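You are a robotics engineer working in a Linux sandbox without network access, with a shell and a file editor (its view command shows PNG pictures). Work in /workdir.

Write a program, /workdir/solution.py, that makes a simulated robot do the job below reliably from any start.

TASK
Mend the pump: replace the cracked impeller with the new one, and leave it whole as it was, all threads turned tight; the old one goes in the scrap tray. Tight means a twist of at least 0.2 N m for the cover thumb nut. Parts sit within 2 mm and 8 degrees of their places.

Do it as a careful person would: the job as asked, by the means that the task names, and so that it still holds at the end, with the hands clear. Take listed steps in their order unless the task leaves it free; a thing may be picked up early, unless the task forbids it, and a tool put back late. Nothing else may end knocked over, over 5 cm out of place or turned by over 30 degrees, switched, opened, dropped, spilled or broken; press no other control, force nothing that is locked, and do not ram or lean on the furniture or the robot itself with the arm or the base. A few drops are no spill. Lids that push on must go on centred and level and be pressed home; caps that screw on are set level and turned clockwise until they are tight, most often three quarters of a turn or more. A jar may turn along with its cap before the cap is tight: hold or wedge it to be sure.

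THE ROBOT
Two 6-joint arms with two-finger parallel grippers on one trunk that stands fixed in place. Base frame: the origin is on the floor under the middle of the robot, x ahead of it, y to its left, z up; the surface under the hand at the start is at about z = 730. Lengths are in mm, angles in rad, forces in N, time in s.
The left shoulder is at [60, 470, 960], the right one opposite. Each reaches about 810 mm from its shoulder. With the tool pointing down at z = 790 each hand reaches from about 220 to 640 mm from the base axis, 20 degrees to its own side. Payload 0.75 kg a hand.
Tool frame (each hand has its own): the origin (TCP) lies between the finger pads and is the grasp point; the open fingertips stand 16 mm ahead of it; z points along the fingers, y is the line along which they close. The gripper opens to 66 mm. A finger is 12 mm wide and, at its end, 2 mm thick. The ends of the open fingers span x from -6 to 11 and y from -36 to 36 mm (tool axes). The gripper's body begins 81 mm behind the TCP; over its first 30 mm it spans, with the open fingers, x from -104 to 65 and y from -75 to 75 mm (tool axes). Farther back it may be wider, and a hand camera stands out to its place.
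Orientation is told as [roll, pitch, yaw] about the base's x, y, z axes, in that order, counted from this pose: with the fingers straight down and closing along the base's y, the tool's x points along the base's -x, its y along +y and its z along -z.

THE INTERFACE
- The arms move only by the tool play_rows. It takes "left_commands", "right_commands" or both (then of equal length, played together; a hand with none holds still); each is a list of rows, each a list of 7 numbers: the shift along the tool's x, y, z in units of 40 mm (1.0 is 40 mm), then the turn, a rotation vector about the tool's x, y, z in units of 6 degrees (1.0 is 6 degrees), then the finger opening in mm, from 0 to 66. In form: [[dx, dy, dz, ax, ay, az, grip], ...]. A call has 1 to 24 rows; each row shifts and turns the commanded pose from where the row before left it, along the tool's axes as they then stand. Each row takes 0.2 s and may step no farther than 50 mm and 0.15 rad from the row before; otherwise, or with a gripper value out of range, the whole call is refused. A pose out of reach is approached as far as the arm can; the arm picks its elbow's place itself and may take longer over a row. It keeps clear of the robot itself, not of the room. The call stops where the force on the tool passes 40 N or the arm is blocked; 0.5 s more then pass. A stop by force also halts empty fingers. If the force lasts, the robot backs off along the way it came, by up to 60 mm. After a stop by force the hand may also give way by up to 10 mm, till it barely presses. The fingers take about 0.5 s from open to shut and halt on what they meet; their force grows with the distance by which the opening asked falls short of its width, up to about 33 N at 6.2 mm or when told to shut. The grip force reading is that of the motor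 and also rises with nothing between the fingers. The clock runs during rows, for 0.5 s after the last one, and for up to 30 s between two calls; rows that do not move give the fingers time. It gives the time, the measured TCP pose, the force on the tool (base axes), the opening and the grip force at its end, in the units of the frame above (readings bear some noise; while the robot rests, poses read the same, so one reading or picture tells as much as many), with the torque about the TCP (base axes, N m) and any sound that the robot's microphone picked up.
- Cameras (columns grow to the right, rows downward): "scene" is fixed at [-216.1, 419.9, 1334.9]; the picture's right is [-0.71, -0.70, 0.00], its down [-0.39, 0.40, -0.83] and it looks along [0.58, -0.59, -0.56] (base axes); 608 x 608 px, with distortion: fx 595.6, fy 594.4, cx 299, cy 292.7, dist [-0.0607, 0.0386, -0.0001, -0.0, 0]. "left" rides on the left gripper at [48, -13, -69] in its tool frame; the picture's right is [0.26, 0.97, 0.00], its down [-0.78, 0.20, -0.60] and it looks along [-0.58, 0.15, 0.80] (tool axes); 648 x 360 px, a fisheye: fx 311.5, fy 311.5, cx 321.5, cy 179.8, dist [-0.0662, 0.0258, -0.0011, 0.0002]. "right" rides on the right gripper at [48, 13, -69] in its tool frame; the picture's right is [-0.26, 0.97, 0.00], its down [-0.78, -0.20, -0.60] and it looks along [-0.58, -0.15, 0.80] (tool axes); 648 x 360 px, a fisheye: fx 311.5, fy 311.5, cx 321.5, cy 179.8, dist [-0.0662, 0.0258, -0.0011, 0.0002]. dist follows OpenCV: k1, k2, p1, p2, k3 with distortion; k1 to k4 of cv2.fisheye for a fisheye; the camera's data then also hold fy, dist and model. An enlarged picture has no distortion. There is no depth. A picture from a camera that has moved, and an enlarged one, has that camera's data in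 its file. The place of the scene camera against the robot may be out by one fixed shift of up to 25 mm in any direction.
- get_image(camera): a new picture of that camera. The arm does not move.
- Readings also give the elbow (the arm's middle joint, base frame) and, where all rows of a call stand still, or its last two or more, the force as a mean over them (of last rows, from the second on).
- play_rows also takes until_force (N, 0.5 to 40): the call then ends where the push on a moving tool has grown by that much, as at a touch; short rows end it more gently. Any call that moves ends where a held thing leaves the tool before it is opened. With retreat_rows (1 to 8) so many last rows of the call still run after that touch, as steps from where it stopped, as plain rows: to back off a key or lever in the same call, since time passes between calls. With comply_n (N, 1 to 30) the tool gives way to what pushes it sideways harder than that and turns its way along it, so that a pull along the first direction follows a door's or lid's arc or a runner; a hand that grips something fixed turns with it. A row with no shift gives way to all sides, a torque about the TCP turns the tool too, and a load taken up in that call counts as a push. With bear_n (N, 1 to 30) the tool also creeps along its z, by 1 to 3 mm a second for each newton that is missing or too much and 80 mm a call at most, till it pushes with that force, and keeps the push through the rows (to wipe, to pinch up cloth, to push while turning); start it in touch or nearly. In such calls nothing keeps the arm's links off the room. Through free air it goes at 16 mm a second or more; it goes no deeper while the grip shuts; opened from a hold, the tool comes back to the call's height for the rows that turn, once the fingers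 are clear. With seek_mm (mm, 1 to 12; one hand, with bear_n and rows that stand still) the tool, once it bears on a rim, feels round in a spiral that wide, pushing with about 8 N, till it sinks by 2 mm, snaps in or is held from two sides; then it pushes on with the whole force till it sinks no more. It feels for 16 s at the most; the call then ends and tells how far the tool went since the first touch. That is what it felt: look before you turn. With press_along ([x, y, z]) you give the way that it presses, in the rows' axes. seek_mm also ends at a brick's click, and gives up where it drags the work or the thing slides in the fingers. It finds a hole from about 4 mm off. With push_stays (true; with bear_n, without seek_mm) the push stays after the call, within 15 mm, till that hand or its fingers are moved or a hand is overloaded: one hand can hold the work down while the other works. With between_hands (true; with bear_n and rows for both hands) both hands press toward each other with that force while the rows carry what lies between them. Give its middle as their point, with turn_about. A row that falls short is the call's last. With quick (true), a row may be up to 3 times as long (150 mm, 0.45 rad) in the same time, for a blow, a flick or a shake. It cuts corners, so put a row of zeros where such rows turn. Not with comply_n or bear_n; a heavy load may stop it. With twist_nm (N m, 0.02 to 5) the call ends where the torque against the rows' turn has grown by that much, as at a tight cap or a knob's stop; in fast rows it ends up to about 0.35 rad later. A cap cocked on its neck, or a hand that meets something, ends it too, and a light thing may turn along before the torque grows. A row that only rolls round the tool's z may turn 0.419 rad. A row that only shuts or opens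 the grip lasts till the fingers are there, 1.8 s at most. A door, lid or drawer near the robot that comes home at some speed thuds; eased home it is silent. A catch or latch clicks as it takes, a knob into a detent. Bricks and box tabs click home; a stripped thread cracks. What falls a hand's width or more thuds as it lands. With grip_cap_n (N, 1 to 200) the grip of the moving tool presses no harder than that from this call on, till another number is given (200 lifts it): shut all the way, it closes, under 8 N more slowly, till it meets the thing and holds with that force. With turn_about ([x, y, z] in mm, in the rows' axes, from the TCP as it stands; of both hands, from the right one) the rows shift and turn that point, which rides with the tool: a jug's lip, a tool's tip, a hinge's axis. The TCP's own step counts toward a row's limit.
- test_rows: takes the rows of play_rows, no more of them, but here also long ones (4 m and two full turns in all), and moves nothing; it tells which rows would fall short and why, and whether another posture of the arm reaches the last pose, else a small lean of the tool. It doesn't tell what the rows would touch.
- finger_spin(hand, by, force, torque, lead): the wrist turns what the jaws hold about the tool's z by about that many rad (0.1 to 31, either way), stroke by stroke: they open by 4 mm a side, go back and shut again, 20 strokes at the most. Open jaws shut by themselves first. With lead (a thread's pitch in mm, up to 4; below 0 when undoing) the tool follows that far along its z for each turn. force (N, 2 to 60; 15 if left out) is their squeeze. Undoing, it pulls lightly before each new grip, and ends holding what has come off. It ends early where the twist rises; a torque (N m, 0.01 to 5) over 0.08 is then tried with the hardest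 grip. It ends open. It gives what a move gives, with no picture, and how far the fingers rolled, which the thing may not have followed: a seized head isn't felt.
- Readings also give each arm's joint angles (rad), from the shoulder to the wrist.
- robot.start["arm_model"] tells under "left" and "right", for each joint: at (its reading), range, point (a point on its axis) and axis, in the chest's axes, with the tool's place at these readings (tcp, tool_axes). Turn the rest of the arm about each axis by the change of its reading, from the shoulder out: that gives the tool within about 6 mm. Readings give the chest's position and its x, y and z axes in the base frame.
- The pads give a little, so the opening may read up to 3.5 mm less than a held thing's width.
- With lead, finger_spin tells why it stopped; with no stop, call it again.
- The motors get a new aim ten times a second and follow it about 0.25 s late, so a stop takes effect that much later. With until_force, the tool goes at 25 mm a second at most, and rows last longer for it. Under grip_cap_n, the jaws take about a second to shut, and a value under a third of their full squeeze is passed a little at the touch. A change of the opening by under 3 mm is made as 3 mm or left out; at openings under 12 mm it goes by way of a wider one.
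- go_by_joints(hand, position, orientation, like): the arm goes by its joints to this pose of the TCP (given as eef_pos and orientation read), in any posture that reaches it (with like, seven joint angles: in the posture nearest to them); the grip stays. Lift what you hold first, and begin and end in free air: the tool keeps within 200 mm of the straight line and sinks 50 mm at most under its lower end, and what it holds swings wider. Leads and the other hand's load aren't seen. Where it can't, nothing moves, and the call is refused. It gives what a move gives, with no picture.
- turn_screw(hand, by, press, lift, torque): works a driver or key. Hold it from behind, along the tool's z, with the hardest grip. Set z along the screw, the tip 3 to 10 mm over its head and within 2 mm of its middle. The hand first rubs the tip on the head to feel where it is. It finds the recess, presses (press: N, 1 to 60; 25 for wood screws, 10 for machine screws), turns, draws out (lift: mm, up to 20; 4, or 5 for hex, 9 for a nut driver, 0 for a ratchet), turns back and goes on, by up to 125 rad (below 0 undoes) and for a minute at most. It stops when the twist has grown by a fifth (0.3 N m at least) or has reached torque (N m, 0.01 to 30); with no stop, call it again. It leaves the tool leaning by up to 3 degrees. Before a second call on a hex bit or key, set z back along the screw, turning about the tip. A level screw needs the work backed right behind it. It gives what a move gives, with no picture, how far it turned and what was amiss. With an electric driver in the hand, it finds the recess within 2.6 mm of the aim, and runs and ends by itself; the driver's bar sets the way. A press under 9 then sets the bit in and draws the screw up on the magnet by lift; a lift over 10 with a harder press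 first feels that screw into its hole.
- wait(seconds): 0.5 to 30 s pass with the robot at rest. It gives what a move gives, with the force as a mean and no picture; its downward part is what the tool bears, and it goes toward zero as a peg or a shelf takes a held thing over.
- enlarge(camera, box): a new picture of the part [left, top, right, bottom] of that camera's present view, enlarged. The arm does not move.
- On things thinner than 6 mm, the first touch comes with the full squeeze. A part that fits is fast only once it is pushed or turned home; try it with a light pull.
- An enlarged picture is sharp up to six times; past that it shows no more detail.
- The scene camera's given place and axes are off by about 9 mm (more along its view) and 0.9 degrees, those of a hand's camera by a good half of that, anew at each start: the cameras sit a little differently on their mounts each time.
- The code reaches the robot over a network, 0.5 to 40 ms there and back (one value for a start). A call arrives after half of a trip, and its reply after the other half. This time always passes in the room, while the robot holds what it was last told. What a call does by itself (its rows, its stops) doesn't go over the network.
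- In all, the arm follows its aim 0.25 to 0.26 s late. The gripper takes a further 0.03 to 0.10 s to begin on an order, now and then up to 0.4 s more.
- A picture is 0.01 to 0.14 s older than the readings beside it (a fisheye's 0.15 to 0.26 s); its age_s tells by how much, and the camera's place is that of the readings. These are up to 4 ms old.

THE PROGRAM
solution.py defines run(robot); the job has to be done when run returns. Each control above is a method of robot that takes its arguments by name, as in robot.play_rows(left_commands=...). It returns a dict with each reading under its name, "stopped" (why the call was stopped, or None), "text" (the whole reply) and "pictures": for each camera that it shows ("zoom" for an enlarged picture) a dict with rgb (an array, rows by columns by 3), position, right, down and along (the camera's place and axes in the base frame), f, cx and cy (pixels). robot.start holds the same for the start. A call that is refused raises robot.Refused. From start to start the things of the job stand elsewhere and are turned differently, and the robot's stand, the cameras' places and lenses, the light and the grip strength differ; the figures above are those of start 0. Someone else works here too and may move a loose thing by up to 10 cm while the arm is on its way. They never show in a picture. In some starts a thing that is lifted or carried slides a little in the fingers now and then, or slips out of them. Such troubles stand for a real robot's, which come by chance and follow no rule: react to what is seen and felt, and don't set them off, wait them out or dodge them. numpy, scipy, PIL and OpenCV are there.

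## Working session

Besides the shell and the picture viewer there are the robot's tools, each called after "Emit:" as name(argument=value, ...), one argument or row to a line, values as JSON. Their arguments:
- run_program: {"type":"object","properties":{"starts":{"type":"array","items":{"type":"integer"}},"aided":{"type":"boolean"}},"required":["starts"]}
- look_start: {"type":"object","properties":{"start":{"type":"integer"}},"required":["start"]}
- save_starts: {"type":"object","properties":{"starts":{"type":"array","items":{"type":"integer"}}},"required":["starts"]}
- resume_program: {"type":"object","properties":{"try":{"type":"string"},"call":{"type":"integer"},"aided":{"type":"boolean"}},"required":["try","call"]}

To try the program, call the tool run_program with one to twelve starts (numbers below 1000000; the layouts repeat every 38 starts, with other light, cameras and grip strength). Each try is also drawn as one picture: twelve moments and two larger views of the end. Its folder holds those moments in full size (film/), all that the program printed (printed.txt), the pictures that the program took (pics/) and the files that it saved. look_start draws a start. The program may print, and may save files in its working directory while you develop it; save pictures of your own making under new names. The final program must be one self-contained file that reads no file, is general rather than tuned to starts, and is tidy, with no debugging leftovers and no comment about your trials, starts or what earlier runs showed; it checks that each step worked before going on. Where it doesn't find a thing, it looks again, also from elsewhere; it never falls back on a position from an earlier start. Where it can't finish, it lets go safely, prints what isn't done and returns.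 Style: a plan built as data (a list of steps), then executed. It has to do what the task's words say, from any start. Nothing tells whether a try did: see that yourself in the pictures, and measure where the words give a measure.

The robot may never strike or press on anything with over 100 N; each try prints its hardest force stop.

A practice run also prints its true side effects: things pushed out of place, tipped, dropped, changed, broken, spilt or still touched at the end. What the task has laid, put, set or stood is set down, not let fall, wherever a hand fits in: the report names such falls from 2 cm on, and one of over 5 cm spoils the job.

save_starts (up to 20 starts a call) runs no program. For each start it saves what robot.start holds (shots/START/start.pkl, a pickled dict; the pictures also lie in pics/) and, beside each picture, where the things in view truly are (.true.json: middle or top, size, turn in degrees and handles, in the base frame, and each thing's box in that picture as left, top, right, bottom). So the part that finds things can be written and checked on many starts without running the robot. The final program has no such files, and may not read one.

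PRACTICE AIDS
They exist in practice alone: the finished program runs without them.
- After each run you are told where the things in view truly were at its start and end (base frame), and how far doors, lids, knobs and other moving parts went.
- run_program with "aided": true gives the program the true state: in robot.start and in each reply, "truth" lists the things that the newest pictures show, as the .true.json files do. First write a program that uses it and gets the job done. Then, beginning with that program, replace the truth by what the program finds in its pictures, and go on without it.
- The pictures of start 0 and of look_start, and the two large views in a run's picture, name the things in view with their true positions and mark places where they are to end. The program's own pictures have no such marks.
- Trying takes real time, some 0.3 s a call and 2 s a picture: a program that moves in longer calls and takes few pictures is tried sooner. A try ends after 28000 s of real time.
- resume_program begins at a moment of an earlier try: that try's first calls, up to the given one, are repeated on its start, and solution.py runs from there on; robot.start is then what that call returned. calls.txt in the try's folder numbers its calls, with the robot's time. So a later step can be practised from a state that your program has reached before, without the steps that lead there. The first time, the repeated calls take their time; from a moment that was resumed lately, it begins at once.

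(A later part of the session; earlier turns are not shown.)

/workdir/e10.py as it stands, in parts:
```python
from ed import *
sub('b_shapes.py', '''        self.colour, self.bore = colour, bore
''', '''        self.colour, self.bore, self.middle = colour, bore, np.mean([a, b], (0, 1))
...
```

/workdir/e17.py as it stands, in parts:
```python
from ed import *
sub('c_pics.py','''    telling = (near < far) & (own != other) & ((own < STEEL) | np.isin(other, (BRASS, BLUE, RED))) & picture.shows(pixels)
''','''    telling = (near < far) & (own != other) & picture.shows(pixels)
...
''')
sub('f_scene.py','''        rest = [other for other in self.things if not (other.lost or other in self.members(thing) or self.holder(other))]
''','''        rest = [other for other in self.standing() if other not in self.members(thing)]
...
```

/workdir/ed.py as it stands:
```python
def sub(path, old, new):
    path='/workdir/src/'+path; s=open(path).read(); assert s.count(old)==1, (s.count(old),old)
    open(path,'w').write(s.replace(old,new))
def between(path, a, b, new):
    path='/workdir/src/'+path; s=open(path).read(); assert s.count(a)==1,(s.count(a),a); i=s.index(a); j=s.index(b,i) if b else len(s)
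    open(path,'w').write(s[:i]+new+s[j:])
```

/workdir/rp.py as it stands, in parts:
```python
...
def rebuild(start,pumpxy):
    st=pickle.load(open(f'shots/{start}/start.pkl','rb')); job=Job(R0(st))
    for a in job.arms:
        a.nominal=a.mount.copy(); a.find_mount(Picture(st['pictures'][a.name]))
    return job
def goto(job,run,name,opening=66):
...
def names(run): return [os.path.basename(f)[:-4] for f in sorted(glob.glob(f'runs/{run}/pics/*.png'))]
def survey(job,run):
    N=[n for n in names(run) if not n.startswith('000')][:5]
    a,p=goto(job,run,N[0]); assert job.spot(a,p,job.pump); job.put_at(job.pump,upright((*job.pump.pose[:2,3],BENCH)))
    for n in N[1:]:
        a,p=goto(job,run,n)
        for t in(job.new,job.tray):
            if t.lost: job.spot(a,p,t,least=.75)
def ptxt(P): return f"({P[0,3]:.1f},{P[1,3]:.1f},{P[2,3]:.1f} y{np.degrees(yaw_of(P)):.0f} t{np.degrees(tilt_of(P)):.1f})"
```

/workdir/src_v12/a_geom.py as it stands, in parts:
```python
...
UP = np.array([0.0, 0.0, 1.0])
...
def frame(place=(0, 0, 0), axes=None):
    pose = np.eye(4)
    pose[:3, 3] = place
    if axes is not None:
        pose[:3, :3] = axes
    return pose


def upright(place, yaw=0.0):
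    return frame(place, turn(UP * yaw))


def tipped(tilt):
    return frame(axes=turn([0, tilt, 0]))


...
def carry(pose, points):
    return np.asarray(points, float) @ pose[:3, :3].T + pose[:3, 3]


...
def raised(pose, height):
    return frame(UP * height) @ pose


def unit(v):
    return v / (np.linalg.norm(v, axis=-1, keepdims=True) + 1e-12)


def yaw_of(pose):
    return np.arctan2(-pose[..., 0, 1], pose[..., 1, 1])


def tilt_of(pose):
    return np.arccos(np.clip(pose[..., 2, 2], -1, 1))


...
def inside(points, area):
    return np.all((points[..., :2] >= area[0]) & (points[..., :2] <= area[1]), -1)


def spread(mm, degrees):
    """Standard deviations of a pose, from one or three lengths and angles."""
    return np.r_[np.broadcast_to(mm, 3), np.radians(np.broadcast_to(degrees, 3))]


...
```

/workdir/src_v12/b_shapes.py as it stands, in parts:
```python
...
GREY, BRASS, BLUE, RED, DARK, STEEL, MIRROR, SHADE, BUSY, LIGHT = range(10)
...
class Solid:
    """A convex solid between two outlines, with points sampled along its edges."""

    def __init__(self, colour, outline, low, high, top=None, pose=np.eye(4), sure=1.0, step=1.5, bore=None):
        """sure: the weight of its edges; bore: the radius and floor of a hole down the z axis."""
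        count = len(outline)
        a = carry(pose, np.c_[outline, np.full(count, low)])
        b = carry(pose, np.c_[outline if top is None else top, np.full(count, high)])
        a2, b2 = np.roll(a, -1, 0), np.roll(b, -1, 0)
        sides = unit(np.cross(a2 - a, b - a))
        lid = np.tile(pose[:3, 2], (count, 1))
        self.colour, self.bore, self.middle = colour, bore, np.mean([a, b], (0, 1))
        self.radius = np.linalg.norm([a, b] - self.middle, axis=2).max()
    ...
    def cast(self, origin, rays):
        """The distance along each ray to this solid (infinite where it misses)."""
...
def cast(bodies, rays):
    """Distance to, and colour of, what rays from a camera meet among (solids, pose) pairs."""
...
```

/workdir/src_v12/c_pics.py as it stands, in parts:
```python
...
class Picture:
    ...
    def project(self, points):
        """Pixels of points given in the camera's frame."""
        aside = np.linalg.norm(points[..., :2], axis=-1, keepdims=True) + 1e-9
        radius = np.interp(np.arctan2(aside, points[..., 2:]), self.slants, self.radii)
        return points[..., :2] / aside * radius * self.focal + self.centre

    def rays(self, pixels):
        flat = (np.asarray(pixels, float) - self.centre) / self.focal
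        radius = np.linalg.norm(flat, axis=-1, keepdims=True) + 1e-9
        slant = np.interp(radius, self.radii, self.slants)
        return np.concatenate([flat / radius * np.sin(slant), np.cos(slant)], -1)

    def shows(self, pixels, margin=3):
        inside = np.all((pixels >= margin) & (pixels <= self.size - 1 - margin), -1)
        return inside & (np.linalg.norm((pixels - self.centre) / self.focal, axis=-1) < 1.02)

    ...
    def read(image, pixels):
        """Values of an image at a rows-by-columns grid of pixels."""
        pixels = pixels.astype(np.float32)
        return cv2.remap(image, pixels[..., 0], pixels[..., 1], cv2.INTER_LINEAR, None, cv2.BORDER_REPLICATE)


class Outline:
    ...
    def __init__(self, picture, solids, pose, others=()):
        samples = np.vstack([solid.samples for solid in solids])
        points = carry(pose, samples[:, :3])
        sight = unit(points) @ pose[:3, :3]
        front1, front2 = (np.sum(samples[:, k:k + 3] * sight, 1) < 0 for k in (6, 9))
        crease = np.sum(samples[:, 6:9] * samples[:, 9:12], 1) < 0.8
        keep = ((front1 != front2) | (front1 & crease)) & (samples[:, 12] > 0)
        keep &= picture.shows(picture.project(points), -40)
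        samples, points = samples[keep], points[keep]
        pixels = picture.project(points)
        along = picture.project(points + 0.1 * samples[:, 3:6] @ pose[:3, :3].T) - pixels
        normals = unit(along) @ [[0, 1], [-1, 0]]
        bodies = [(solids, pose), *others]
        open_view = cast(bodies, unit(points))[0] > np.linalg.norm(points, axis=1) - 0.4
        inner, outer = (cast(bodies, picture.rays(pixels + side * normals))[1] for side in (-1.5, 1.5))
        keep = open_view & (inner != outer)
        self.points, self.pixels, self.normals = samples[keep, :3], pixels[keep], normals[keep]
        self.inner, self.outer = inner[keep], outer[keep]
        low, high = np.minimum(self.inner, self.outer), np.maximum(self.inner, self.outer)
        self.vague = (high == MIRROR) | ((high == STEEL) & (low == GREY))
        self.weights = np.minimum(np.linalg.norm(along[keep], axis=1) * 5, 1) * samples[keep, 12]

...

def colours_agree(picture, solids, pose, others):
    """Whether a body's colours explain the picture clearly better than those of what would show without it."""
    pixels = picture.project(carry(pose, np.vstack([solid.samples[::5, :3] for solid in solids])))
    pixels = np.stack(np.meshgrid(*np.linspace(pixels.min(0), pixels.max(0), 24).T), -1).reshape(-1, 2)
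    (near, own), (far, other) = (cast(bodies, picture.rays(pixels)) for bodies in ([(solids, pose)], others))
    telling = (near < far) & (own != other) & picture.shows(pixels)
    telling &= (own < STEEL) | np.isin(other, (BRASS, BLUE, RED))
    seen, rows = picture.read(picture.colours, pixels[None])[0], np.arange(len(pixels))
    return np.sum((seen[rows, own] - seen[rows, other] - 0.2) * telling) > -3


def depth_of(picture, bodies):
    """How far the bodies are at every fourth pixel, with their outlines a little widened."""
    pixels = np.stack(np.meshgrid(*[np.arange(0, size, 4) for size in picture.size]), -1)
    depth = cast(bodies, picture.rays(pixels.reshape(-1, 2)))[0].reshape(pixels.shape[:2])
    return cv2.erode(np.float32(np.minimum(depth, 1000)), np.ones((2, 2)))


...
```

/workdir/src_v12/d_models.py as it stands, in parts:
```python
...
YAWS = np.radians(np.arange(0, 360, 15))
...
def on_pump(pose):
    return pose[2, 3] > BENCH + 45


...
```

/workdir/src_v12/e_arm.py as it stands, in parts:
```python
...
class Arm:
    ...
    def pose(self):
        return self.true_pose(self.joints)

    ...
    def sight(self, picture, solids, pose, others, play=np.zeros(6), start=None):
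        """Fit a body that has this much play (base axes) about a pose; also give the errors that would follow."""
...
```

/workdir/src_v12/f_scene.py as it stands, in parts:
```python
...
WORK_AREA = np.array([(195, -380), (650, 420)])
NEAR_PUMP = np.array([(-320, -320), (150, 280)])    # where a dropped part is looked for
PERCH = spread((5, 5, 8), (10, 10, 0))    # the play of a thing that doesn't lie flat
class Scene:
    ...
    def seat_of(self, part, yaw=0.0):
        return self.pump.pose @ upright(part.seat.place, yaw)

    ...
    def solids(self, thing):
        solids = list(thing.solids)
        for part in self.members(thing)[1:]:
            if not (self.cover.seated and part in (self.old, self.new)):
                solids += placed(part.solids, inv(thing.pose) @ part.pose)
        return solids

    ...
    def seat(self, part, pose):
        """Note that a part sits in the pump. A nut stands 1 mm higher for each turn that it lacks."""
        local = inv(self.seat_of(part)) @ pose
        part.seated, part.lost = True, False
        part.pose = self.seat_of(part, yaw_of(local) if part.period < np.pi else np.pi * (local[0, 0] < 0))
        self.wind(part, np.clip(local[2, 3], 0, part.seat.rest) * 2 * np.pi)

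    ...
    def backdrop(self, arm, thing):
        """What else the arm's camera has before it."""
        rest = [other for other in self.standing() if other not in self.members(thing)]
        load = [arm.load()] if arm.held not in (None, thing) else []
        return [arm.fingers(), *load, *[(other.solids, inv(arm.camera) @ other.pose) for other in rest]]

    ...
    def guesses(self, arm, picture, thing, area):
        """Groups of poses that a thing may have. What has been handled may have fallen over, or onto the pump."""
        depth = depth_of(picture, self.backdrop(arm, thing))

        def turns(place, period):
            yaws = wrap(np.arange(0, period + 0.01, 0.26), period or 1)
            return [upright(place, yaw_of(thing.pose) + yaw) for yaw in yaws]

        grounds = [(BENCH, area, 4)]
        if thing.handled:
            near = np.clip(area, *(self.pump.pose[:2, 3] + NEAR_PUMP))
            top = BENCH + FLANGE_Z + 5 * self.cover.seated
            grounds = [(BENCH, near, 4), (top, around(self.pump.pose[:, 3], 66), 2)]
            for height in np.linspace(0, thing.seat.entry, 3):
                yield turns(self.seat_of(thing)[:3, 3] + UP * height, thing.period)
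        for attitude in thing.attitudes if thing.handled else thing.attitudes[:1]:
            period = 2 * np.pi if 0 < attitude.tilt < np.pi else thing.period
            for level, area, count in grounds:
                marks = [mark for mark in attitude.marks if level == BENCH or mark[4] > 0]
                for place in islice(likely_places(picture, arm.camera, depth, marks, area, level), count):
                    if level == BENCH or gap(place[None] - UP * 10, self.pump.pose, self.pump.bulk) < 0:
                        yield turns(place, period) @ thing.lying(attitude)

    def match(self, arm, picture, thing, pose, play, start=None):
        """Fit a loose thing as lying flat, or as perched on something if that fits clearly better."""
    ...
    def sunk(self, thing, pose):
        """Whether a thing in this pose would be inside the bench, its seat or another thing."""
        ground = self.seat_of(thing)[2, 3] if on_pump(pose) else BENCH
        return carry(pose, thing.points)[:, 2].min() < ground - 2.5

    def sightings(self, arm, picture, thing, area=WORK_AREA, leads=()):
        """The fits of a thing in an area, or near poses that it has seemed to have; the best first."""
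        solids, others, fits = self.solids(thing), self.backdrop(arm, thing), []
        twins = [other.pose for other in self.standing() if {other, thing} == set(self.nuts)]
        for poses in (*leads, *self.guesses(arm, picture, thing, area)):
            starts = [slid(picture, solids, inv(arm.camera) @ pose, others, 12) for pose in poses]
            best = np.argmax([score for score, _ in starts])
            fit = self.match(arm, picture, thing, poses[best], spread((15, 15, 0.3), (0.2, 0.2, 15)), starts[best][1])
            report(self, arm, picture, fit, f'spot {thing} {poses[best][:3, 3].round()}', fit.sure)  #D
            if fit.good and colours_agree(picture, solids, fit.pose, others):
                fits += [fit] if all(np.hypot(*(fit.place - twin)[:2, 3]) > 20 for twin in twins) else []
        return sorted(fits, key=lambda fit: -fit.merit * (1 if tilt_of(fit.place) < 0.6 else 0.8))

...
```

```bash
cd /workdir && cat > e24.py <<'EOF'
from ed import *
# edges between two brass faces at different depths, for a part that lies on the pump
sub('c_pics.py', """        inner, outer = (cast(bodies, picture.rays(pixels + side * normals))[1] for side in (-1.5, 1.5))
        keep = open_view & (inner != outer)
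""", """        (near, inner), (far, outer) = (cast(bodies, picture.rays(pixels + side * normals)) for side in (-1.5, 1.5))
        steps = (inner == BRASS) & (np.abs(np.minimum(near, 1000) - np.minimum(far, 1000)) > 3) & solids[0].relief
        keep = open_view & ((inner != outer) | steps)
""")
sub('c_pics.py', "self.vague = (high == MIRROR) | ((high == STEEL) & (low == GREY))", "self.vague = (high == MIRROR) | ((high == STEEL) & (low == GREY)) | (high == low)")
sub('b_shapes.py', '''with points sampled along its edges."""
''', '''with points sampled along its edges."""

    relief = False          # whether steps between brass and brass count as edges of the body that it begins
''')
sub('f_scene.py', """                yield turns(self.seat_of(thing)[:3, 3] + UP * height, thing.period)
""", """                yield turns(self.seat_of(thing)[:3, 3] + UP * height, thing.period)
            for way in YAWS[::3]:
                askew = self.seat_of(thing, way) @ frame((15, 0, thing.seat.entry)) @ tipped(0.35)
                yield askew @ upright((0, 0, 0), -way) @ turns((0, 0, 0), thing.period)
""")
EOF
python e24.py; cat > t54.py <<'EOF'
from rp import *
run='048_start124'; job=rebuild(124,None); survey(job,run)
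for t in(job.cover,*job.nuts): t.seated=False; t.lost=True; t.handled=True
job.cover.pose=raised(job.cover.pose,40); job.cover.solids[0].relief=sys.argv[1]=='1'
for n in names(run):
    if not 217<=int(n[:3])<=362: continue
    a,p=goto(job,run,n,46 if int(n[:3])>=359 else 66)
    if int(n[:3]) not in (217,220,226,230,233,240,248,253,272,278,281,287,295,326,343,346,350,353,359): continue
    t0=time.time(); F=job.sightings(a,p,job.cover)
    print(n,*[f"{carry(f.place,UP*12.3).round()} y{np.degrees(yaw_of(f.place)):.0f} t{np.degrees(tilt_of(f.place)):.0f} {f.support:.2f}/{f.seen:.0f} |" for f in F[:2]],round(time.time()-t0,1),flush=True)
EOF
(python t54.py 0 > o1.txt 2>&1 &); python t54.py 1 > o2.txt 2>&1; sleep 3; cat o1.txt; echo; cat o2.txt
```

```text
217_left [365.  59. 845.] y15 t29 0.67/183 | [348.  62. 841.] y-1 t9 0.54/268 | 4.6
220_left [367.  58. 840.] y14 t25 0.67/167 | [347.  56. 848.] y3 t19 0.53/251 | 4.3
226_left [352.  53. 831.] y-1 t10 0.58/197 | [353.  54. 834.] y-1 t5 0.54/222 | 4.6
230_left [351.  55. 822.] y-0 t0 0.59/241 | [349.  55. 847.] y0 t1 0.52/298 | 4.3
233_left [371.  57. 834.] y12 t23 0.66/235 | [370.  59. 836.] y13 t20 0.56/252 | 4.4
240_left [364.  65. 852.] y14 t26 0.75/105 | [353.  70. 844.] y1 t22 0.61/147 | 4.2
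248_left [367.  58. 845.] y15 t28 0.64/188 | [368.  57. 836.] y5 t19 0.64/184 | 4.3
253_right [372.  54. 837.] y11 t27 0.97/116 | [373.  54. 836.] y11 t27 0.97/114 | 4.2
272_left [353.  64. 852.] y13 t21 0.62/190 | [369.  55. 846.] y15 t26 0.76/112 | 3.9
278_left [355.  74. 845.] y-3 t22 0.61/227 | [348.  63. 840.] y-0 t12 0.56/266 | 4.4
281_left [347.  58. 850.] y3 t18 0.57/252 | [347.  67. 838.] y-4 t32 0.54/258 | 4.1
287_left [353.  54. 834.] y-1 t5 0.54/220 | [348.  48. 839.] y-0 t11 0.48/257 | 4.4
295_right [374.  45. 838.] y13 t30 0.57/221 | [389.  60. 753.] y-42 t16 0.76/47 | 4.1
326_left [360.  71. 849.] y0 t9 0.62/195 | [352.  58. 822.] y0 t0 0.60/192 | 3.8
343_left [365.  59. 850.] y16 t29 0.66/178 | [347.  57. 849.] y3 t20 0.55/254 | 3.9
346_left [367.  60. 845.] y14 t28 0.71/173 | [352.  56. 822.] y0 t0 0.64/193 | 4.1
350_left [349.  47. 849.] y-0 t2 0.50/277 | [349.  48. 840.] y-0 t10 0.48/260 | 4.5
353_left [370.  61. 840.] y13 t19 0.55/232 | [352.  57. 826.] y-1 t10 0.50/201 | 4.0
359_left [370.  56. 835.] y9 t24 0.82/165 | [359.  61. 847.] y2 t16 0.48/295 | 3.9

217_left [349.  60. 840.] y-0 t7 0.56/392 | [366.  60. 844.] y14 t31 0.53/274 | 5.6
220_left [367.  58. 841.] y14 t26 0.59/281 | [351.  55. 822.] y0 t0 0.53/323 | 5.4
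226_left [349.  50. 840.] y-2 t7 0.48/393 | 5.8
230_left [349.  55. 843.] y-0 t3 0.56/431 | [351.  55. 822.] y-0 t0 0.54/373 | 5.5
233_left [370.  59. 836.] y13 t21 0.55/372 | [369.  61. 840.] y14 t18 0.53/328 | 5.3
240_left [370.  58. 840.] y12 t29 0.87/186 | [364.  61. 834.] y14 t17 0.60/199 | 5.3
248_left [368.  57. 837.] y6 t20 0.52/327 | [349.  56. 841.] y-0 t17 0.47/283 | 5.1
253_right [373.  55. 836.] y11 t27 0.93/168 | [365.  40. 854.] y5 t23 0.64/177 | 5.0
272_left [370.  58. 844.] y14 t26 0.57/222 | [366.  58. 833.] y15 t11 0.52/251 | 4.9
278_left [350.  63. 843.] y2 t5 0.49/394 | [352.  66. 837.] y-3 t12 0.47/417 | 5.6
281_left [352.  56. 822.] y-0 t0 0.58/311 | [350.  60. 844.] y1 t9 0.54/351 | 5.0
287_left [371.  52. 840.] y11 t27 0.62/249 | [370.  60. 834.] y4 t24 0.51/243 | 5.5
295_right [374.  45. 838.] y13 t30 0.56/275 | [389.  60. 753.] y-42 t16 0.56/73 | 4.8
326_left [365.  55. 838.] y4 t16 0.51/302 | [373.  56. 838.] y12 t20 0.51/270 | 4.9
343_left [352.  56. 822.] y0 t0 0.55/318 | [349.  58. 841.] y-0 t15 0.53/337 | 5.1
346_left [350.  60. 845.] y1 t9 0.55/356 | [350.  60. 844.] y1 t9 0.55/357 | 5.3
350_left [350.  52. 832.] y-0 t13 0.50/367 | [350.  52. 832.] y-1 t11 0.48/376 | 5.3
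353_left [372.  56. 837.] y10 t20 0.56/373 | [366.  58. 822.] y15 t0 0.46/355 | 4.9
359_left [360.  62. 848.] y2 t17 0.46/395 | 5.1
```

```bash
cd /workdir && cp src_v12/c_pics.py src_v12/b_shapes.py src/ && cat > t55.py <<'EOF'
from rp import *
def gain(picture, solids, pose, others):
    pixels = picture.project(carry(pose, np.vstack([solid.samples[::5, :3] for solid in solids])))
    area=np.prod(np.ptp(pixels,axis=0))/40**2
    pixels = np.stack(np.meshgrid(*np.linspace(pixels.min(0), pixels.max(0), 40).T), -1).reshape(-1, 2)
    (near, own), (far, other) = (cast(bodies, picture.rays(pixels)) for bodies in ([(solids, pose)], others))
    telling = (near < far) & (own != other) & picture.shows(pixels)
    telling &= (own < STEEL) | np.isin(other, (BRASS, BLUE, RED))
    seen, rows = picture.read(picture.colours, pixels[None])[0], np.arange(len(pixels))
    g=np.sum((seen[rows, own] - seen[rows, other]) * telling)
    return g*area, g/(telling.sum()+1)
if __name__=='__main__':
  run='048_start124'; job=rebuild(124,None); survey(job,run)
  for t in(job.cover,*job.nuts): t.seated=False; t.lost=True; t.handled=True
  job.cover.pose=raised(job.cover.pose,40)
  W=[(217,220,226,230,233,248,272,278),(281,287,295,326,343,346,350,353)][int(sys.argv[1])]
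  for n in names(run):
    if not 217<=int(n[:3])<=362: continue
    a,p=goto(job,run,n,46 if int(n[:3])>=359 else 66)
    if int(n[:3]) not in W: continue
    F=job.sightings(a,p,job.cover); O=job.backdrop(a,job.cover); S=job.cover.solids
    for f in F: f.g=gain(p,S,f.pose,O)
    F.sort(key=lambda f:-f.g[0]); T=lambda f:f"{carry(f.place,UP*12.3).round()} y{np.degrees(yaw_of(f.place)):.0f} t{np.degrees(tilt_of(f.place)):.0f} {f.support:.2f}/{f.seen:.0f} g{f.g[0]:.0f} {f.g[1]:.2f}|"
    f=F[0]
    for k in range(2):
        f=a.sight(p,S,f.place,O,spread((6,6,6),(10,10,8)),f.pose)
    f.g=gain(p,S,f.pose,O)
    print(n,T(F[0]),'->',T(f),' worst',T(F[len(F)//2]),flush=True)
EOF
(python t55.py 0 > o1.txt 2>&1 &); python t55.py 1 > o2.txt 2>&1; sleep 4; cat o1.txt o2.txt
```

```text
217_left [365.  59. 845.] y15 t29 0.67/183 g5125 0.77| -> [366.  59. 844.] y15 t29 0.67/183 g5189 0.78|  worst [350.  60. 840.] y-1 t7 0.55/224 g3971 0.50|
220_left [367.  58. 840.] y14 t25 0.67/167 g4553 0.87| -> [368.  59. 838.] y12 t26 0.66/159 g4621 0.87|  worst [361.  55. 826.] y0 t4 0.53/155 g3833 0.72|
226_left [366.  52. 848.] y14 t32 0.49/192 g5449 0.79| -> [367.  55. 842.] y14 t32 0.62/186 g5570 0.87|  worst [352.  53. 830.] y-0 t11 0.55/194 g3328 0.51|
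230_left [366.  61. 842.] y11 t28 0.54/177 g5229 0.82| -> [372.  55. 834.] y11 t28 0.96/173 g5607 0.97|  worst [349.  55. 847.] y0 t1 0.52/298 g4093 0.53|
233_left [371.  57. 834.] y12 t23 0.66/235 g6630 0.95| -> [373.  56. 833.] y11 t27 0.91/218 g6466 0.94|  worst [354.  55. 835.] y-3 t14 0.52/207 g4076 0.82|
248_left [367.  58. 845.] y15 t28 0.64/188 g5897 0.84| -> [368.  58. 844.] y15 t28 0.62/188 g5909 0.85|  worst [357.  64. 841.] y-0 t12 0.51/222 g4877 0.69|
272_left [363.  61. 838.] y15 t8 0.58/115 g5502 0.94| -> [364.  58. 843.] y16 t14 0.61/115 g5418 0.93|  worst [359.  60. 845.] y18 t5 0.62/117 g5318 0.92|
278_left [364.  57. 826.] y14 t5 0.48/166 g4466 0.67| -> [366.  58. 825.] y15 t7 0.50/161 g4422 0.68|  worst [348.  63. 840.] y-0 t12 0.56/266 g3739 0.42|
281_left [365.  60. 852.] y16 t31 0.66/169 g4619 0.84| -> [365.  60. 852.] y16 t32 0.64/168 g4636 0.85|  worst [347.  58. 850.] y3 t18 0.57/252 g3706 0.56|
287_left [365.  52. 848.] y14 t32 0.50/190 g5260 0.78| -> [367.  54. 842.] y14 t32 0.62/177 g5300 0.86|  worst [352.  54. 831.] y-1 t8 0.53/195 g3270 0.50|
295_right [374.  45. 838.] y13 t30 0.57/221 g7579 0.77| -> [373.  47. 836.] y10 t31 0.54/204 g7810 0.77|  worst [389.  60. 753.] y-42 t16 0.76/47 g1688 0.52|
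326_left [368.  61. 849.] y14 t26 0.59/173 g4608 0.90| -> [368.  61. 849.] y14 t26 0.59/173 g4609 0.90|  worst [360.  62. 838.] y-10 t8 0.45/152 g3296 0.63|
343_left [365.  59. 850.] y16 t29 0.66/178 g4909 0.85| -> [366.  59. 849.] y16 t30 0.68/174 g4805 0.86|  worst [355.  67. 841.] y-1 t13 0.55/235 g3952 0.64|
346_left [367.  60. 845.] y14 t28 0.71/173 g4868 0.87| -> [367.  60. 843.] y14 t27 0.74/169 g4840 0.86|  worst [357.  69. 858.] y4 t24 0.50/207 g3914 0.53|
350_left [366.  51. 848.] y15 t33 0.45/189 g5323 0.79| -> [368.  55. 841.] y14 t32 0.61/184 g5424 0.88|  worst [352.  54. 831.] y-1 t9 0.56/193 g3520 0.54|
353_left [370.  61. 840.] y13 t19 0.55/232 g6509 0.74| -> [371.  59. 836.] y13 t21 0.57/257 g7006 0.88|  worst [362.  55. 842.] y3 t8 0.46/231 g5791 0.79|
```

```bash
cd /workdir && cat > e25.py <<'EOF'
from ed import *
between('c_pics.py', 'def colours_agree(', 'def depth_of(', '''def colour_votes(picture, solids, pose, others):
    """How much better a body's colours explain the picture than those of what would show without it.

    Gives that for each of a grid of samples where they differ, and the number of pixels that a sample stands for.
    """
    outline = picture.project(carry(pose, np.vstack([solid.samples[::5, :3] for solid in solids])))
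    pixels = np.stack(np.meshgrid(*np.linspace(outline.min(0), outline.max(0), 24).T), -1).reshape(-1, 2)
    (near, own), (far, other) = (cast(bodies, picture.rays(pixels)) for bodies in ([(solids, pose)], others))
    telling = (near < far) & (own != other) & picture.shows(pixels)
    telling &= (own < STEEL) | np.isin(other, (BRASS, BLUE, RED))
    seen, rows = picture.read(picture.colours, pixels[None])[0], np.arange(len(pixels))
    return (seen[rows, own] - seen[rows, other])[telling], np.ptp(outline, axis=0).prod() / len(pixels)


def colours_agree(picture, solids, pose, others):
    return np.sum(colour_votes(picture, solids, pose, others)[0] - 0.2) > -3


def colour_gain(picture, solids, pose, others):
    votes, area = colour_votes(picture, solids, pose, others)
    return votes.sum() * area


''')
sub('f_scene.py', """            if fit.good and colours_agree(picture, solids, fit.pose, others):
                fits += [fit] if all(np.hypot(*(fit.place - twin)[:2, 3]) > 20 for twin in twins) else []
""", """            apart = all(np.hypot(*(fit.place - twin)[:2, 3]) > 20 for twin in twins)
            if fit.good and apart and inside(fit.place[:3, 3], BENCH_TOP):
                fits += [fit] if colours_agree(picture, solids, fit.pose, others) else []
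        atop = [fit for fit in fits if thing is self.cover and on_pump(fit.place)]
        if atop:
            fits = [fit for fit in fits if fit not in atop] + [self.sort_out(arm, picture, thing, atop)]
""")
sub('f_scene.py', """    def sightings(self""", '''    def sort_out(self, arm, picture, thing, fits):
        """Of the fits of a thing that shares its colour and shape with the flange under it, the true one, refined."""
        solids, others = self.solids(thing), self.backdrop(arm, thing)
        fit = max(fits, key=lambda fit: colour_gain(picture, solids, fit.pose, others))
        for _ in range(3):
            starts = [frame(depth * unit(fit.pose[:3, 3])) @ fit.pose for depth in (-8, 0, 8, 16)]
            fits = [arm.sight(picture, solids, fit.place, others, spread(8, 10), start) for start in starts]
            fits = [other for other in fits if other.good and not self.sunk(thing, other.place)]
            fit = max([fit, *fits], key=lambda fit: fit.support * colour_gain(picture, solids, fit.pose, others))
        return fit

    def sightings(self''')
sub('f_scene.py', """NEAR_PUMP = """, """BENCH_TOP = WORK_AREA + [[-15], [30]]
NEAR_PUMP = """)
EOF
python e25.py; cat > t54.py <<'EOF'
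from rp import *
run='048_start124'; job=rebuild(124,None); survey(job,run)
for t in(job.cover,*job.nuts): t.seated=False; t.lost=True; t.handled=True
job.cover.pose=raised(job.cover.pose,40)
W=[(217,220,226,230,233,248,272,278),(281,287,295,326,343,346,350,353,359)][int(sys.argv[1])]
for n in names(run):
    if not 217<=int(n[:3])<=362: continue
    a,p=goto(job,run,n,46 if int(n[:3])>=359 else 66)
    if int(n[:3]) not in W: continue
    t0=time.time(); F=job.sightings(a,p,job.cover)
    print(n,*[f"{carry(f.place,UP*12.3).round()} y{np.degrees(yaw_of(f.place)):.0f} t{np.degrees(tilt_of(f.place)):.0f} {f.support:.2f}/{f.seen:.0f} |" for f in F[:1]],round(time.time()-t0,1),flush=True)
EOF
cat > t56.py <<'EOF'
from rp import *
run='048_start122'; job=rebuild(122,None); survey(job,run)
for t in(job.cover,*job.nuts,job.old): t.seated=False; t.lost=True; t.handled=True
T=lambda f:f"{ptxt(f.place)} {f.support:.2f}/{f.seen:.0f} |"
for n in names(run):
    if int(n[:3]) not in (348,351,367,370,373,377,380): continue
    a,p=goto(job,run,n,34 if n<'360' else 66); O=job.backdrop(a,job.old); S=job.old.solids; seat=job.seat_of(job.old)
    flat=a.sight(p,S,seat,O,spread((1,1,2),(1,1,3))); v=colour_votes(p,S,flat.pose,O)[0]
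    print(n,'flat',T(flat),round(v.mean(),2),'from+7',T(job.match(a,p,job.old,raised(seat,7),spread((3, 3, 0.3), (0.2, 0.2, 5)))),'best',*[T(f) for f in job.sightings(a,p,job.old)[:1]],flush=True)
EOF
(python t54.py 0 > o1.txt 2>&1; python t56.py >> o1.txt 2>&1 ) & python t54.py 1 > o2.txt 2>&1; wait; cat o2.txt o1.txt
```

```text
281_left [369.  62. 833.] y10 t24 0.62/156 | 5.1
287_left [367.  54. 842.] y14 t32 0.62/177 | 5.8
295_right [374.  45. 838.] y13 t30 0.57/221 | 5.4
326_left [368.  61. 849.] y14 t26 0.59/160 | 5.0
343_left [371.  55. 838.] y13 t29 0.88/165 | 5.2
346_left [368.  60. 841.] y13 t26 0.71/167 | 5.4
350_left [370.  55. 838.] y13 t30 0.67/182 | 5.7
353_left [370.  61. 840.] y13 t19 0.55/232 | 5.5
359_left [370.  56. 835.] y9 t24 0.82/165 | 5.5
217_left [365.  59. 845.] y15 t29 0.67/183 | 5.4
220_left [371.  54. 837.] y12 t29 0.91/166 | 5.2
226_left [367.  54. 842.] y14 t32 0.62/186 | 5.6
230_left [367.  61. 840.] y11 t27 0.64/174 | 5.5
233_left [371.  57. 834.] y12 t23 0.66/235 | 5.6
248_left [368.  58. 843.] y15 t27 0.63/185 | 5.8
272_left [367.  57. 848.] y16 t23 0.71/125 | 5.1
278_left [366.  58. 825.] y15 t7 0.50/162 | 5.9
348_left flat (498.0,94.3,781.8 y-0 t0.2) 0.58/163 | 0.48 from+7 (496.8,95.1,787.4 y-0 t0.4) 0.65/156 | best (496.6,95.3,788.1 y-0 t0.6) 0.65/156 |
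351_left flat (497.8,94.4,782.6 y-0 t0.1) 0.58/144 | 0.59 from+7 (497.2,94.8,784.7 y-0 t0.6) 0.67/151 | best (497.4,94.7,784.2 y-0 t0.6) 0.64/150 |
367_left flat (498.0,94.3,782.4 y-0 t0.1) 0.53/134 | 0.47 from+7 (495.7,95.6,790.0 y-0 t0.5) 0.63/136 | best (496.1,95.4,788.7 y-0 t0.4) 0.63/135 |
370_left flat (498.1,94.2,782.4 y-0 t0.2) 0.55/164 | 0.26 from+7 (497.1,94.8,787.3 y-0 t0.3) 0.59/169 | best (497.7,94.6,784.8 y-0 t0.5) 0.58/170 |
373_left flat (498.1,94.2,782.4 y-0 t0.0) 0.62/161 | 0.3 from+7 (496.9,94.8,787.8 y-0 t0.1) 0.62/166 | best (497.3,94.7,786.4 y-0 t0.1) 0.64/164 |
377_left flat (498.1,94.1,782.3 y-0 t0.1) 0.59/149 | 0.35 from+7 (496.3,92.2,789.9 y-0 t0.6) 0.68/156 | best (496.4,92.4,789.1 y-0 t0.6) 0.68/154 |
380_left flat (498.2,94.1,782.0 y-0 t0.1) 0.41/135 | 0.5 from+7 (498.8,96.5,789.0 y-1 t0.0) 0.48/131 | best (500.2,101.1,794.3 y11 t3.1) 0.46/139 |
```

```bash
cd /workdir && cmp solution.py final_v12.py && wc -l solution.py src/*.py && diff -r src src_v12 | head -200
```

```text
  1702 solution.py
   107 src/a_geom.py
    94 src/b_shapes.py
   246 src/c_pics.py
   231 src/d_models.py
   296 src/e_arm.py
   329 src/f_scene.py
   399 src/g_job.py
    47 src/h_plan.py
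  3451 total
diff -r src/c_pics.py src_v12/c_pics.py
144,150c144,147
< def colour_votes(picture, solids, pose, others):
<     """How much better a body's colours explain the picture than those of what would show without it.
< 
<     Gives that for each of a grid of samples where they differ, and the number of pixels that a sample stands for.
<     """
<     outline = picture.project(carry(pose, np.vstack([solid.samples[::5, :3] for solid in solids])))
<     pixels = np.stack(np.meshgrid(*np.linspace(outline.min(0), outline.max(0), 24).T), -1).reshape(-1, 2)
---
> def colours_agree(picture, solids, pose, others):
>     """Whether a body's colours explain the picture clearly better than those of what would show without it."""
>     pixels = picture.project(carry(pose, np.vstack([solid.samples[::5, :3] for solid in solids])))
>     pixels = np.stack(np.meshgrid(*np.linspace(pixels.min(0), pixels.max(0), 24).T), -1).reshape(-1, 2)
155,164c152
<     return (seen[rows, own] - seen[rows, other])[telling], np.ptp(outline, axis=0).prod() / len(pixels)
< 
< 
< def colours_agree(picture, solids, pose, others):
<     return np.sum(colour_votes(picture, solids, pose, others)[0] - 0.2) > -3
< 
< 
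< def colour_gain(picture, solids, pose, others):
<     votes, area = colour_votes(picture, solids, pose, others)
<     return votes.sum() * area
---
>     return np.sum((seen[rows, own] - seen[rows, other] - 0.2) * telling) > -3
diff -r src/f_scene.py src_v12/f_scene.py
8d7
< BENCH_TOP = WORK_AREA + [[-15], [30]]
171,173d169
<             for way in YAWS[::3]:
<                 askew = self.seat_of(thing, way) @ frame((15, 0, thing.seat.entry)) @ tipped(0.35)
<                 yield askew @ upright((0, 0, 0), -way) @ turns((0, 0, 0), thing.period)
200,210d195
<     def sort_out(self, arm, picture, thing, fits):
<         """Of the fits of a thing that shares its colour and shape with the flange under it, the true one, refined."""
<         solids, others = self.solids(thing), self.backdrop(arm, thing)
<         fit = max(fits, key=lambda fit: colour_gain(picture, solids, fit.pose, others))
<         for _ in range(3):
<             starts = [frame(depth * unit(fit.pose[:3, 3])) @ fit.pose for depth in (-8, 0, 8, 16)]
<             fits = [arm.sight(picture, solids, fit.place, others, spread(8, 10), start) for start in starts]
<             fits = [other for other in fits if other.good and not self.sunk(thing, other.place)]
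<             fit = max([fit, *fits], key=lambda fit: fit.support * colour_gain(picture, solids, fit.pose, others))
<         return fit
< 
220,225c205,206
<             apart = all(np.hypot(*(fit.place - twin)[:2, 3]) > 20 for twin in twins)
<             if fit.good and apart and inside(fit.place[:3, 3], BENCH_TOP):
<                 fits += [fit] if colours_agree(picture, solids, fit.pose, others) else []
<         atop = [fit for fit in fits if thing is self.cover and on_pump(fit.place)]
<         if atop:
<             fits = [fit for fit in fits if fit not in atop] + [self.sort_out(arm, picture, thing, atop)]
---
>             if fit.good and colours_agree(picture, solids, fit.pose, others):
>                 fits += [fit] if all(np.hypot(*(fit.place - twin)[:2, 3]) > 20 for twin in twins) else []
```

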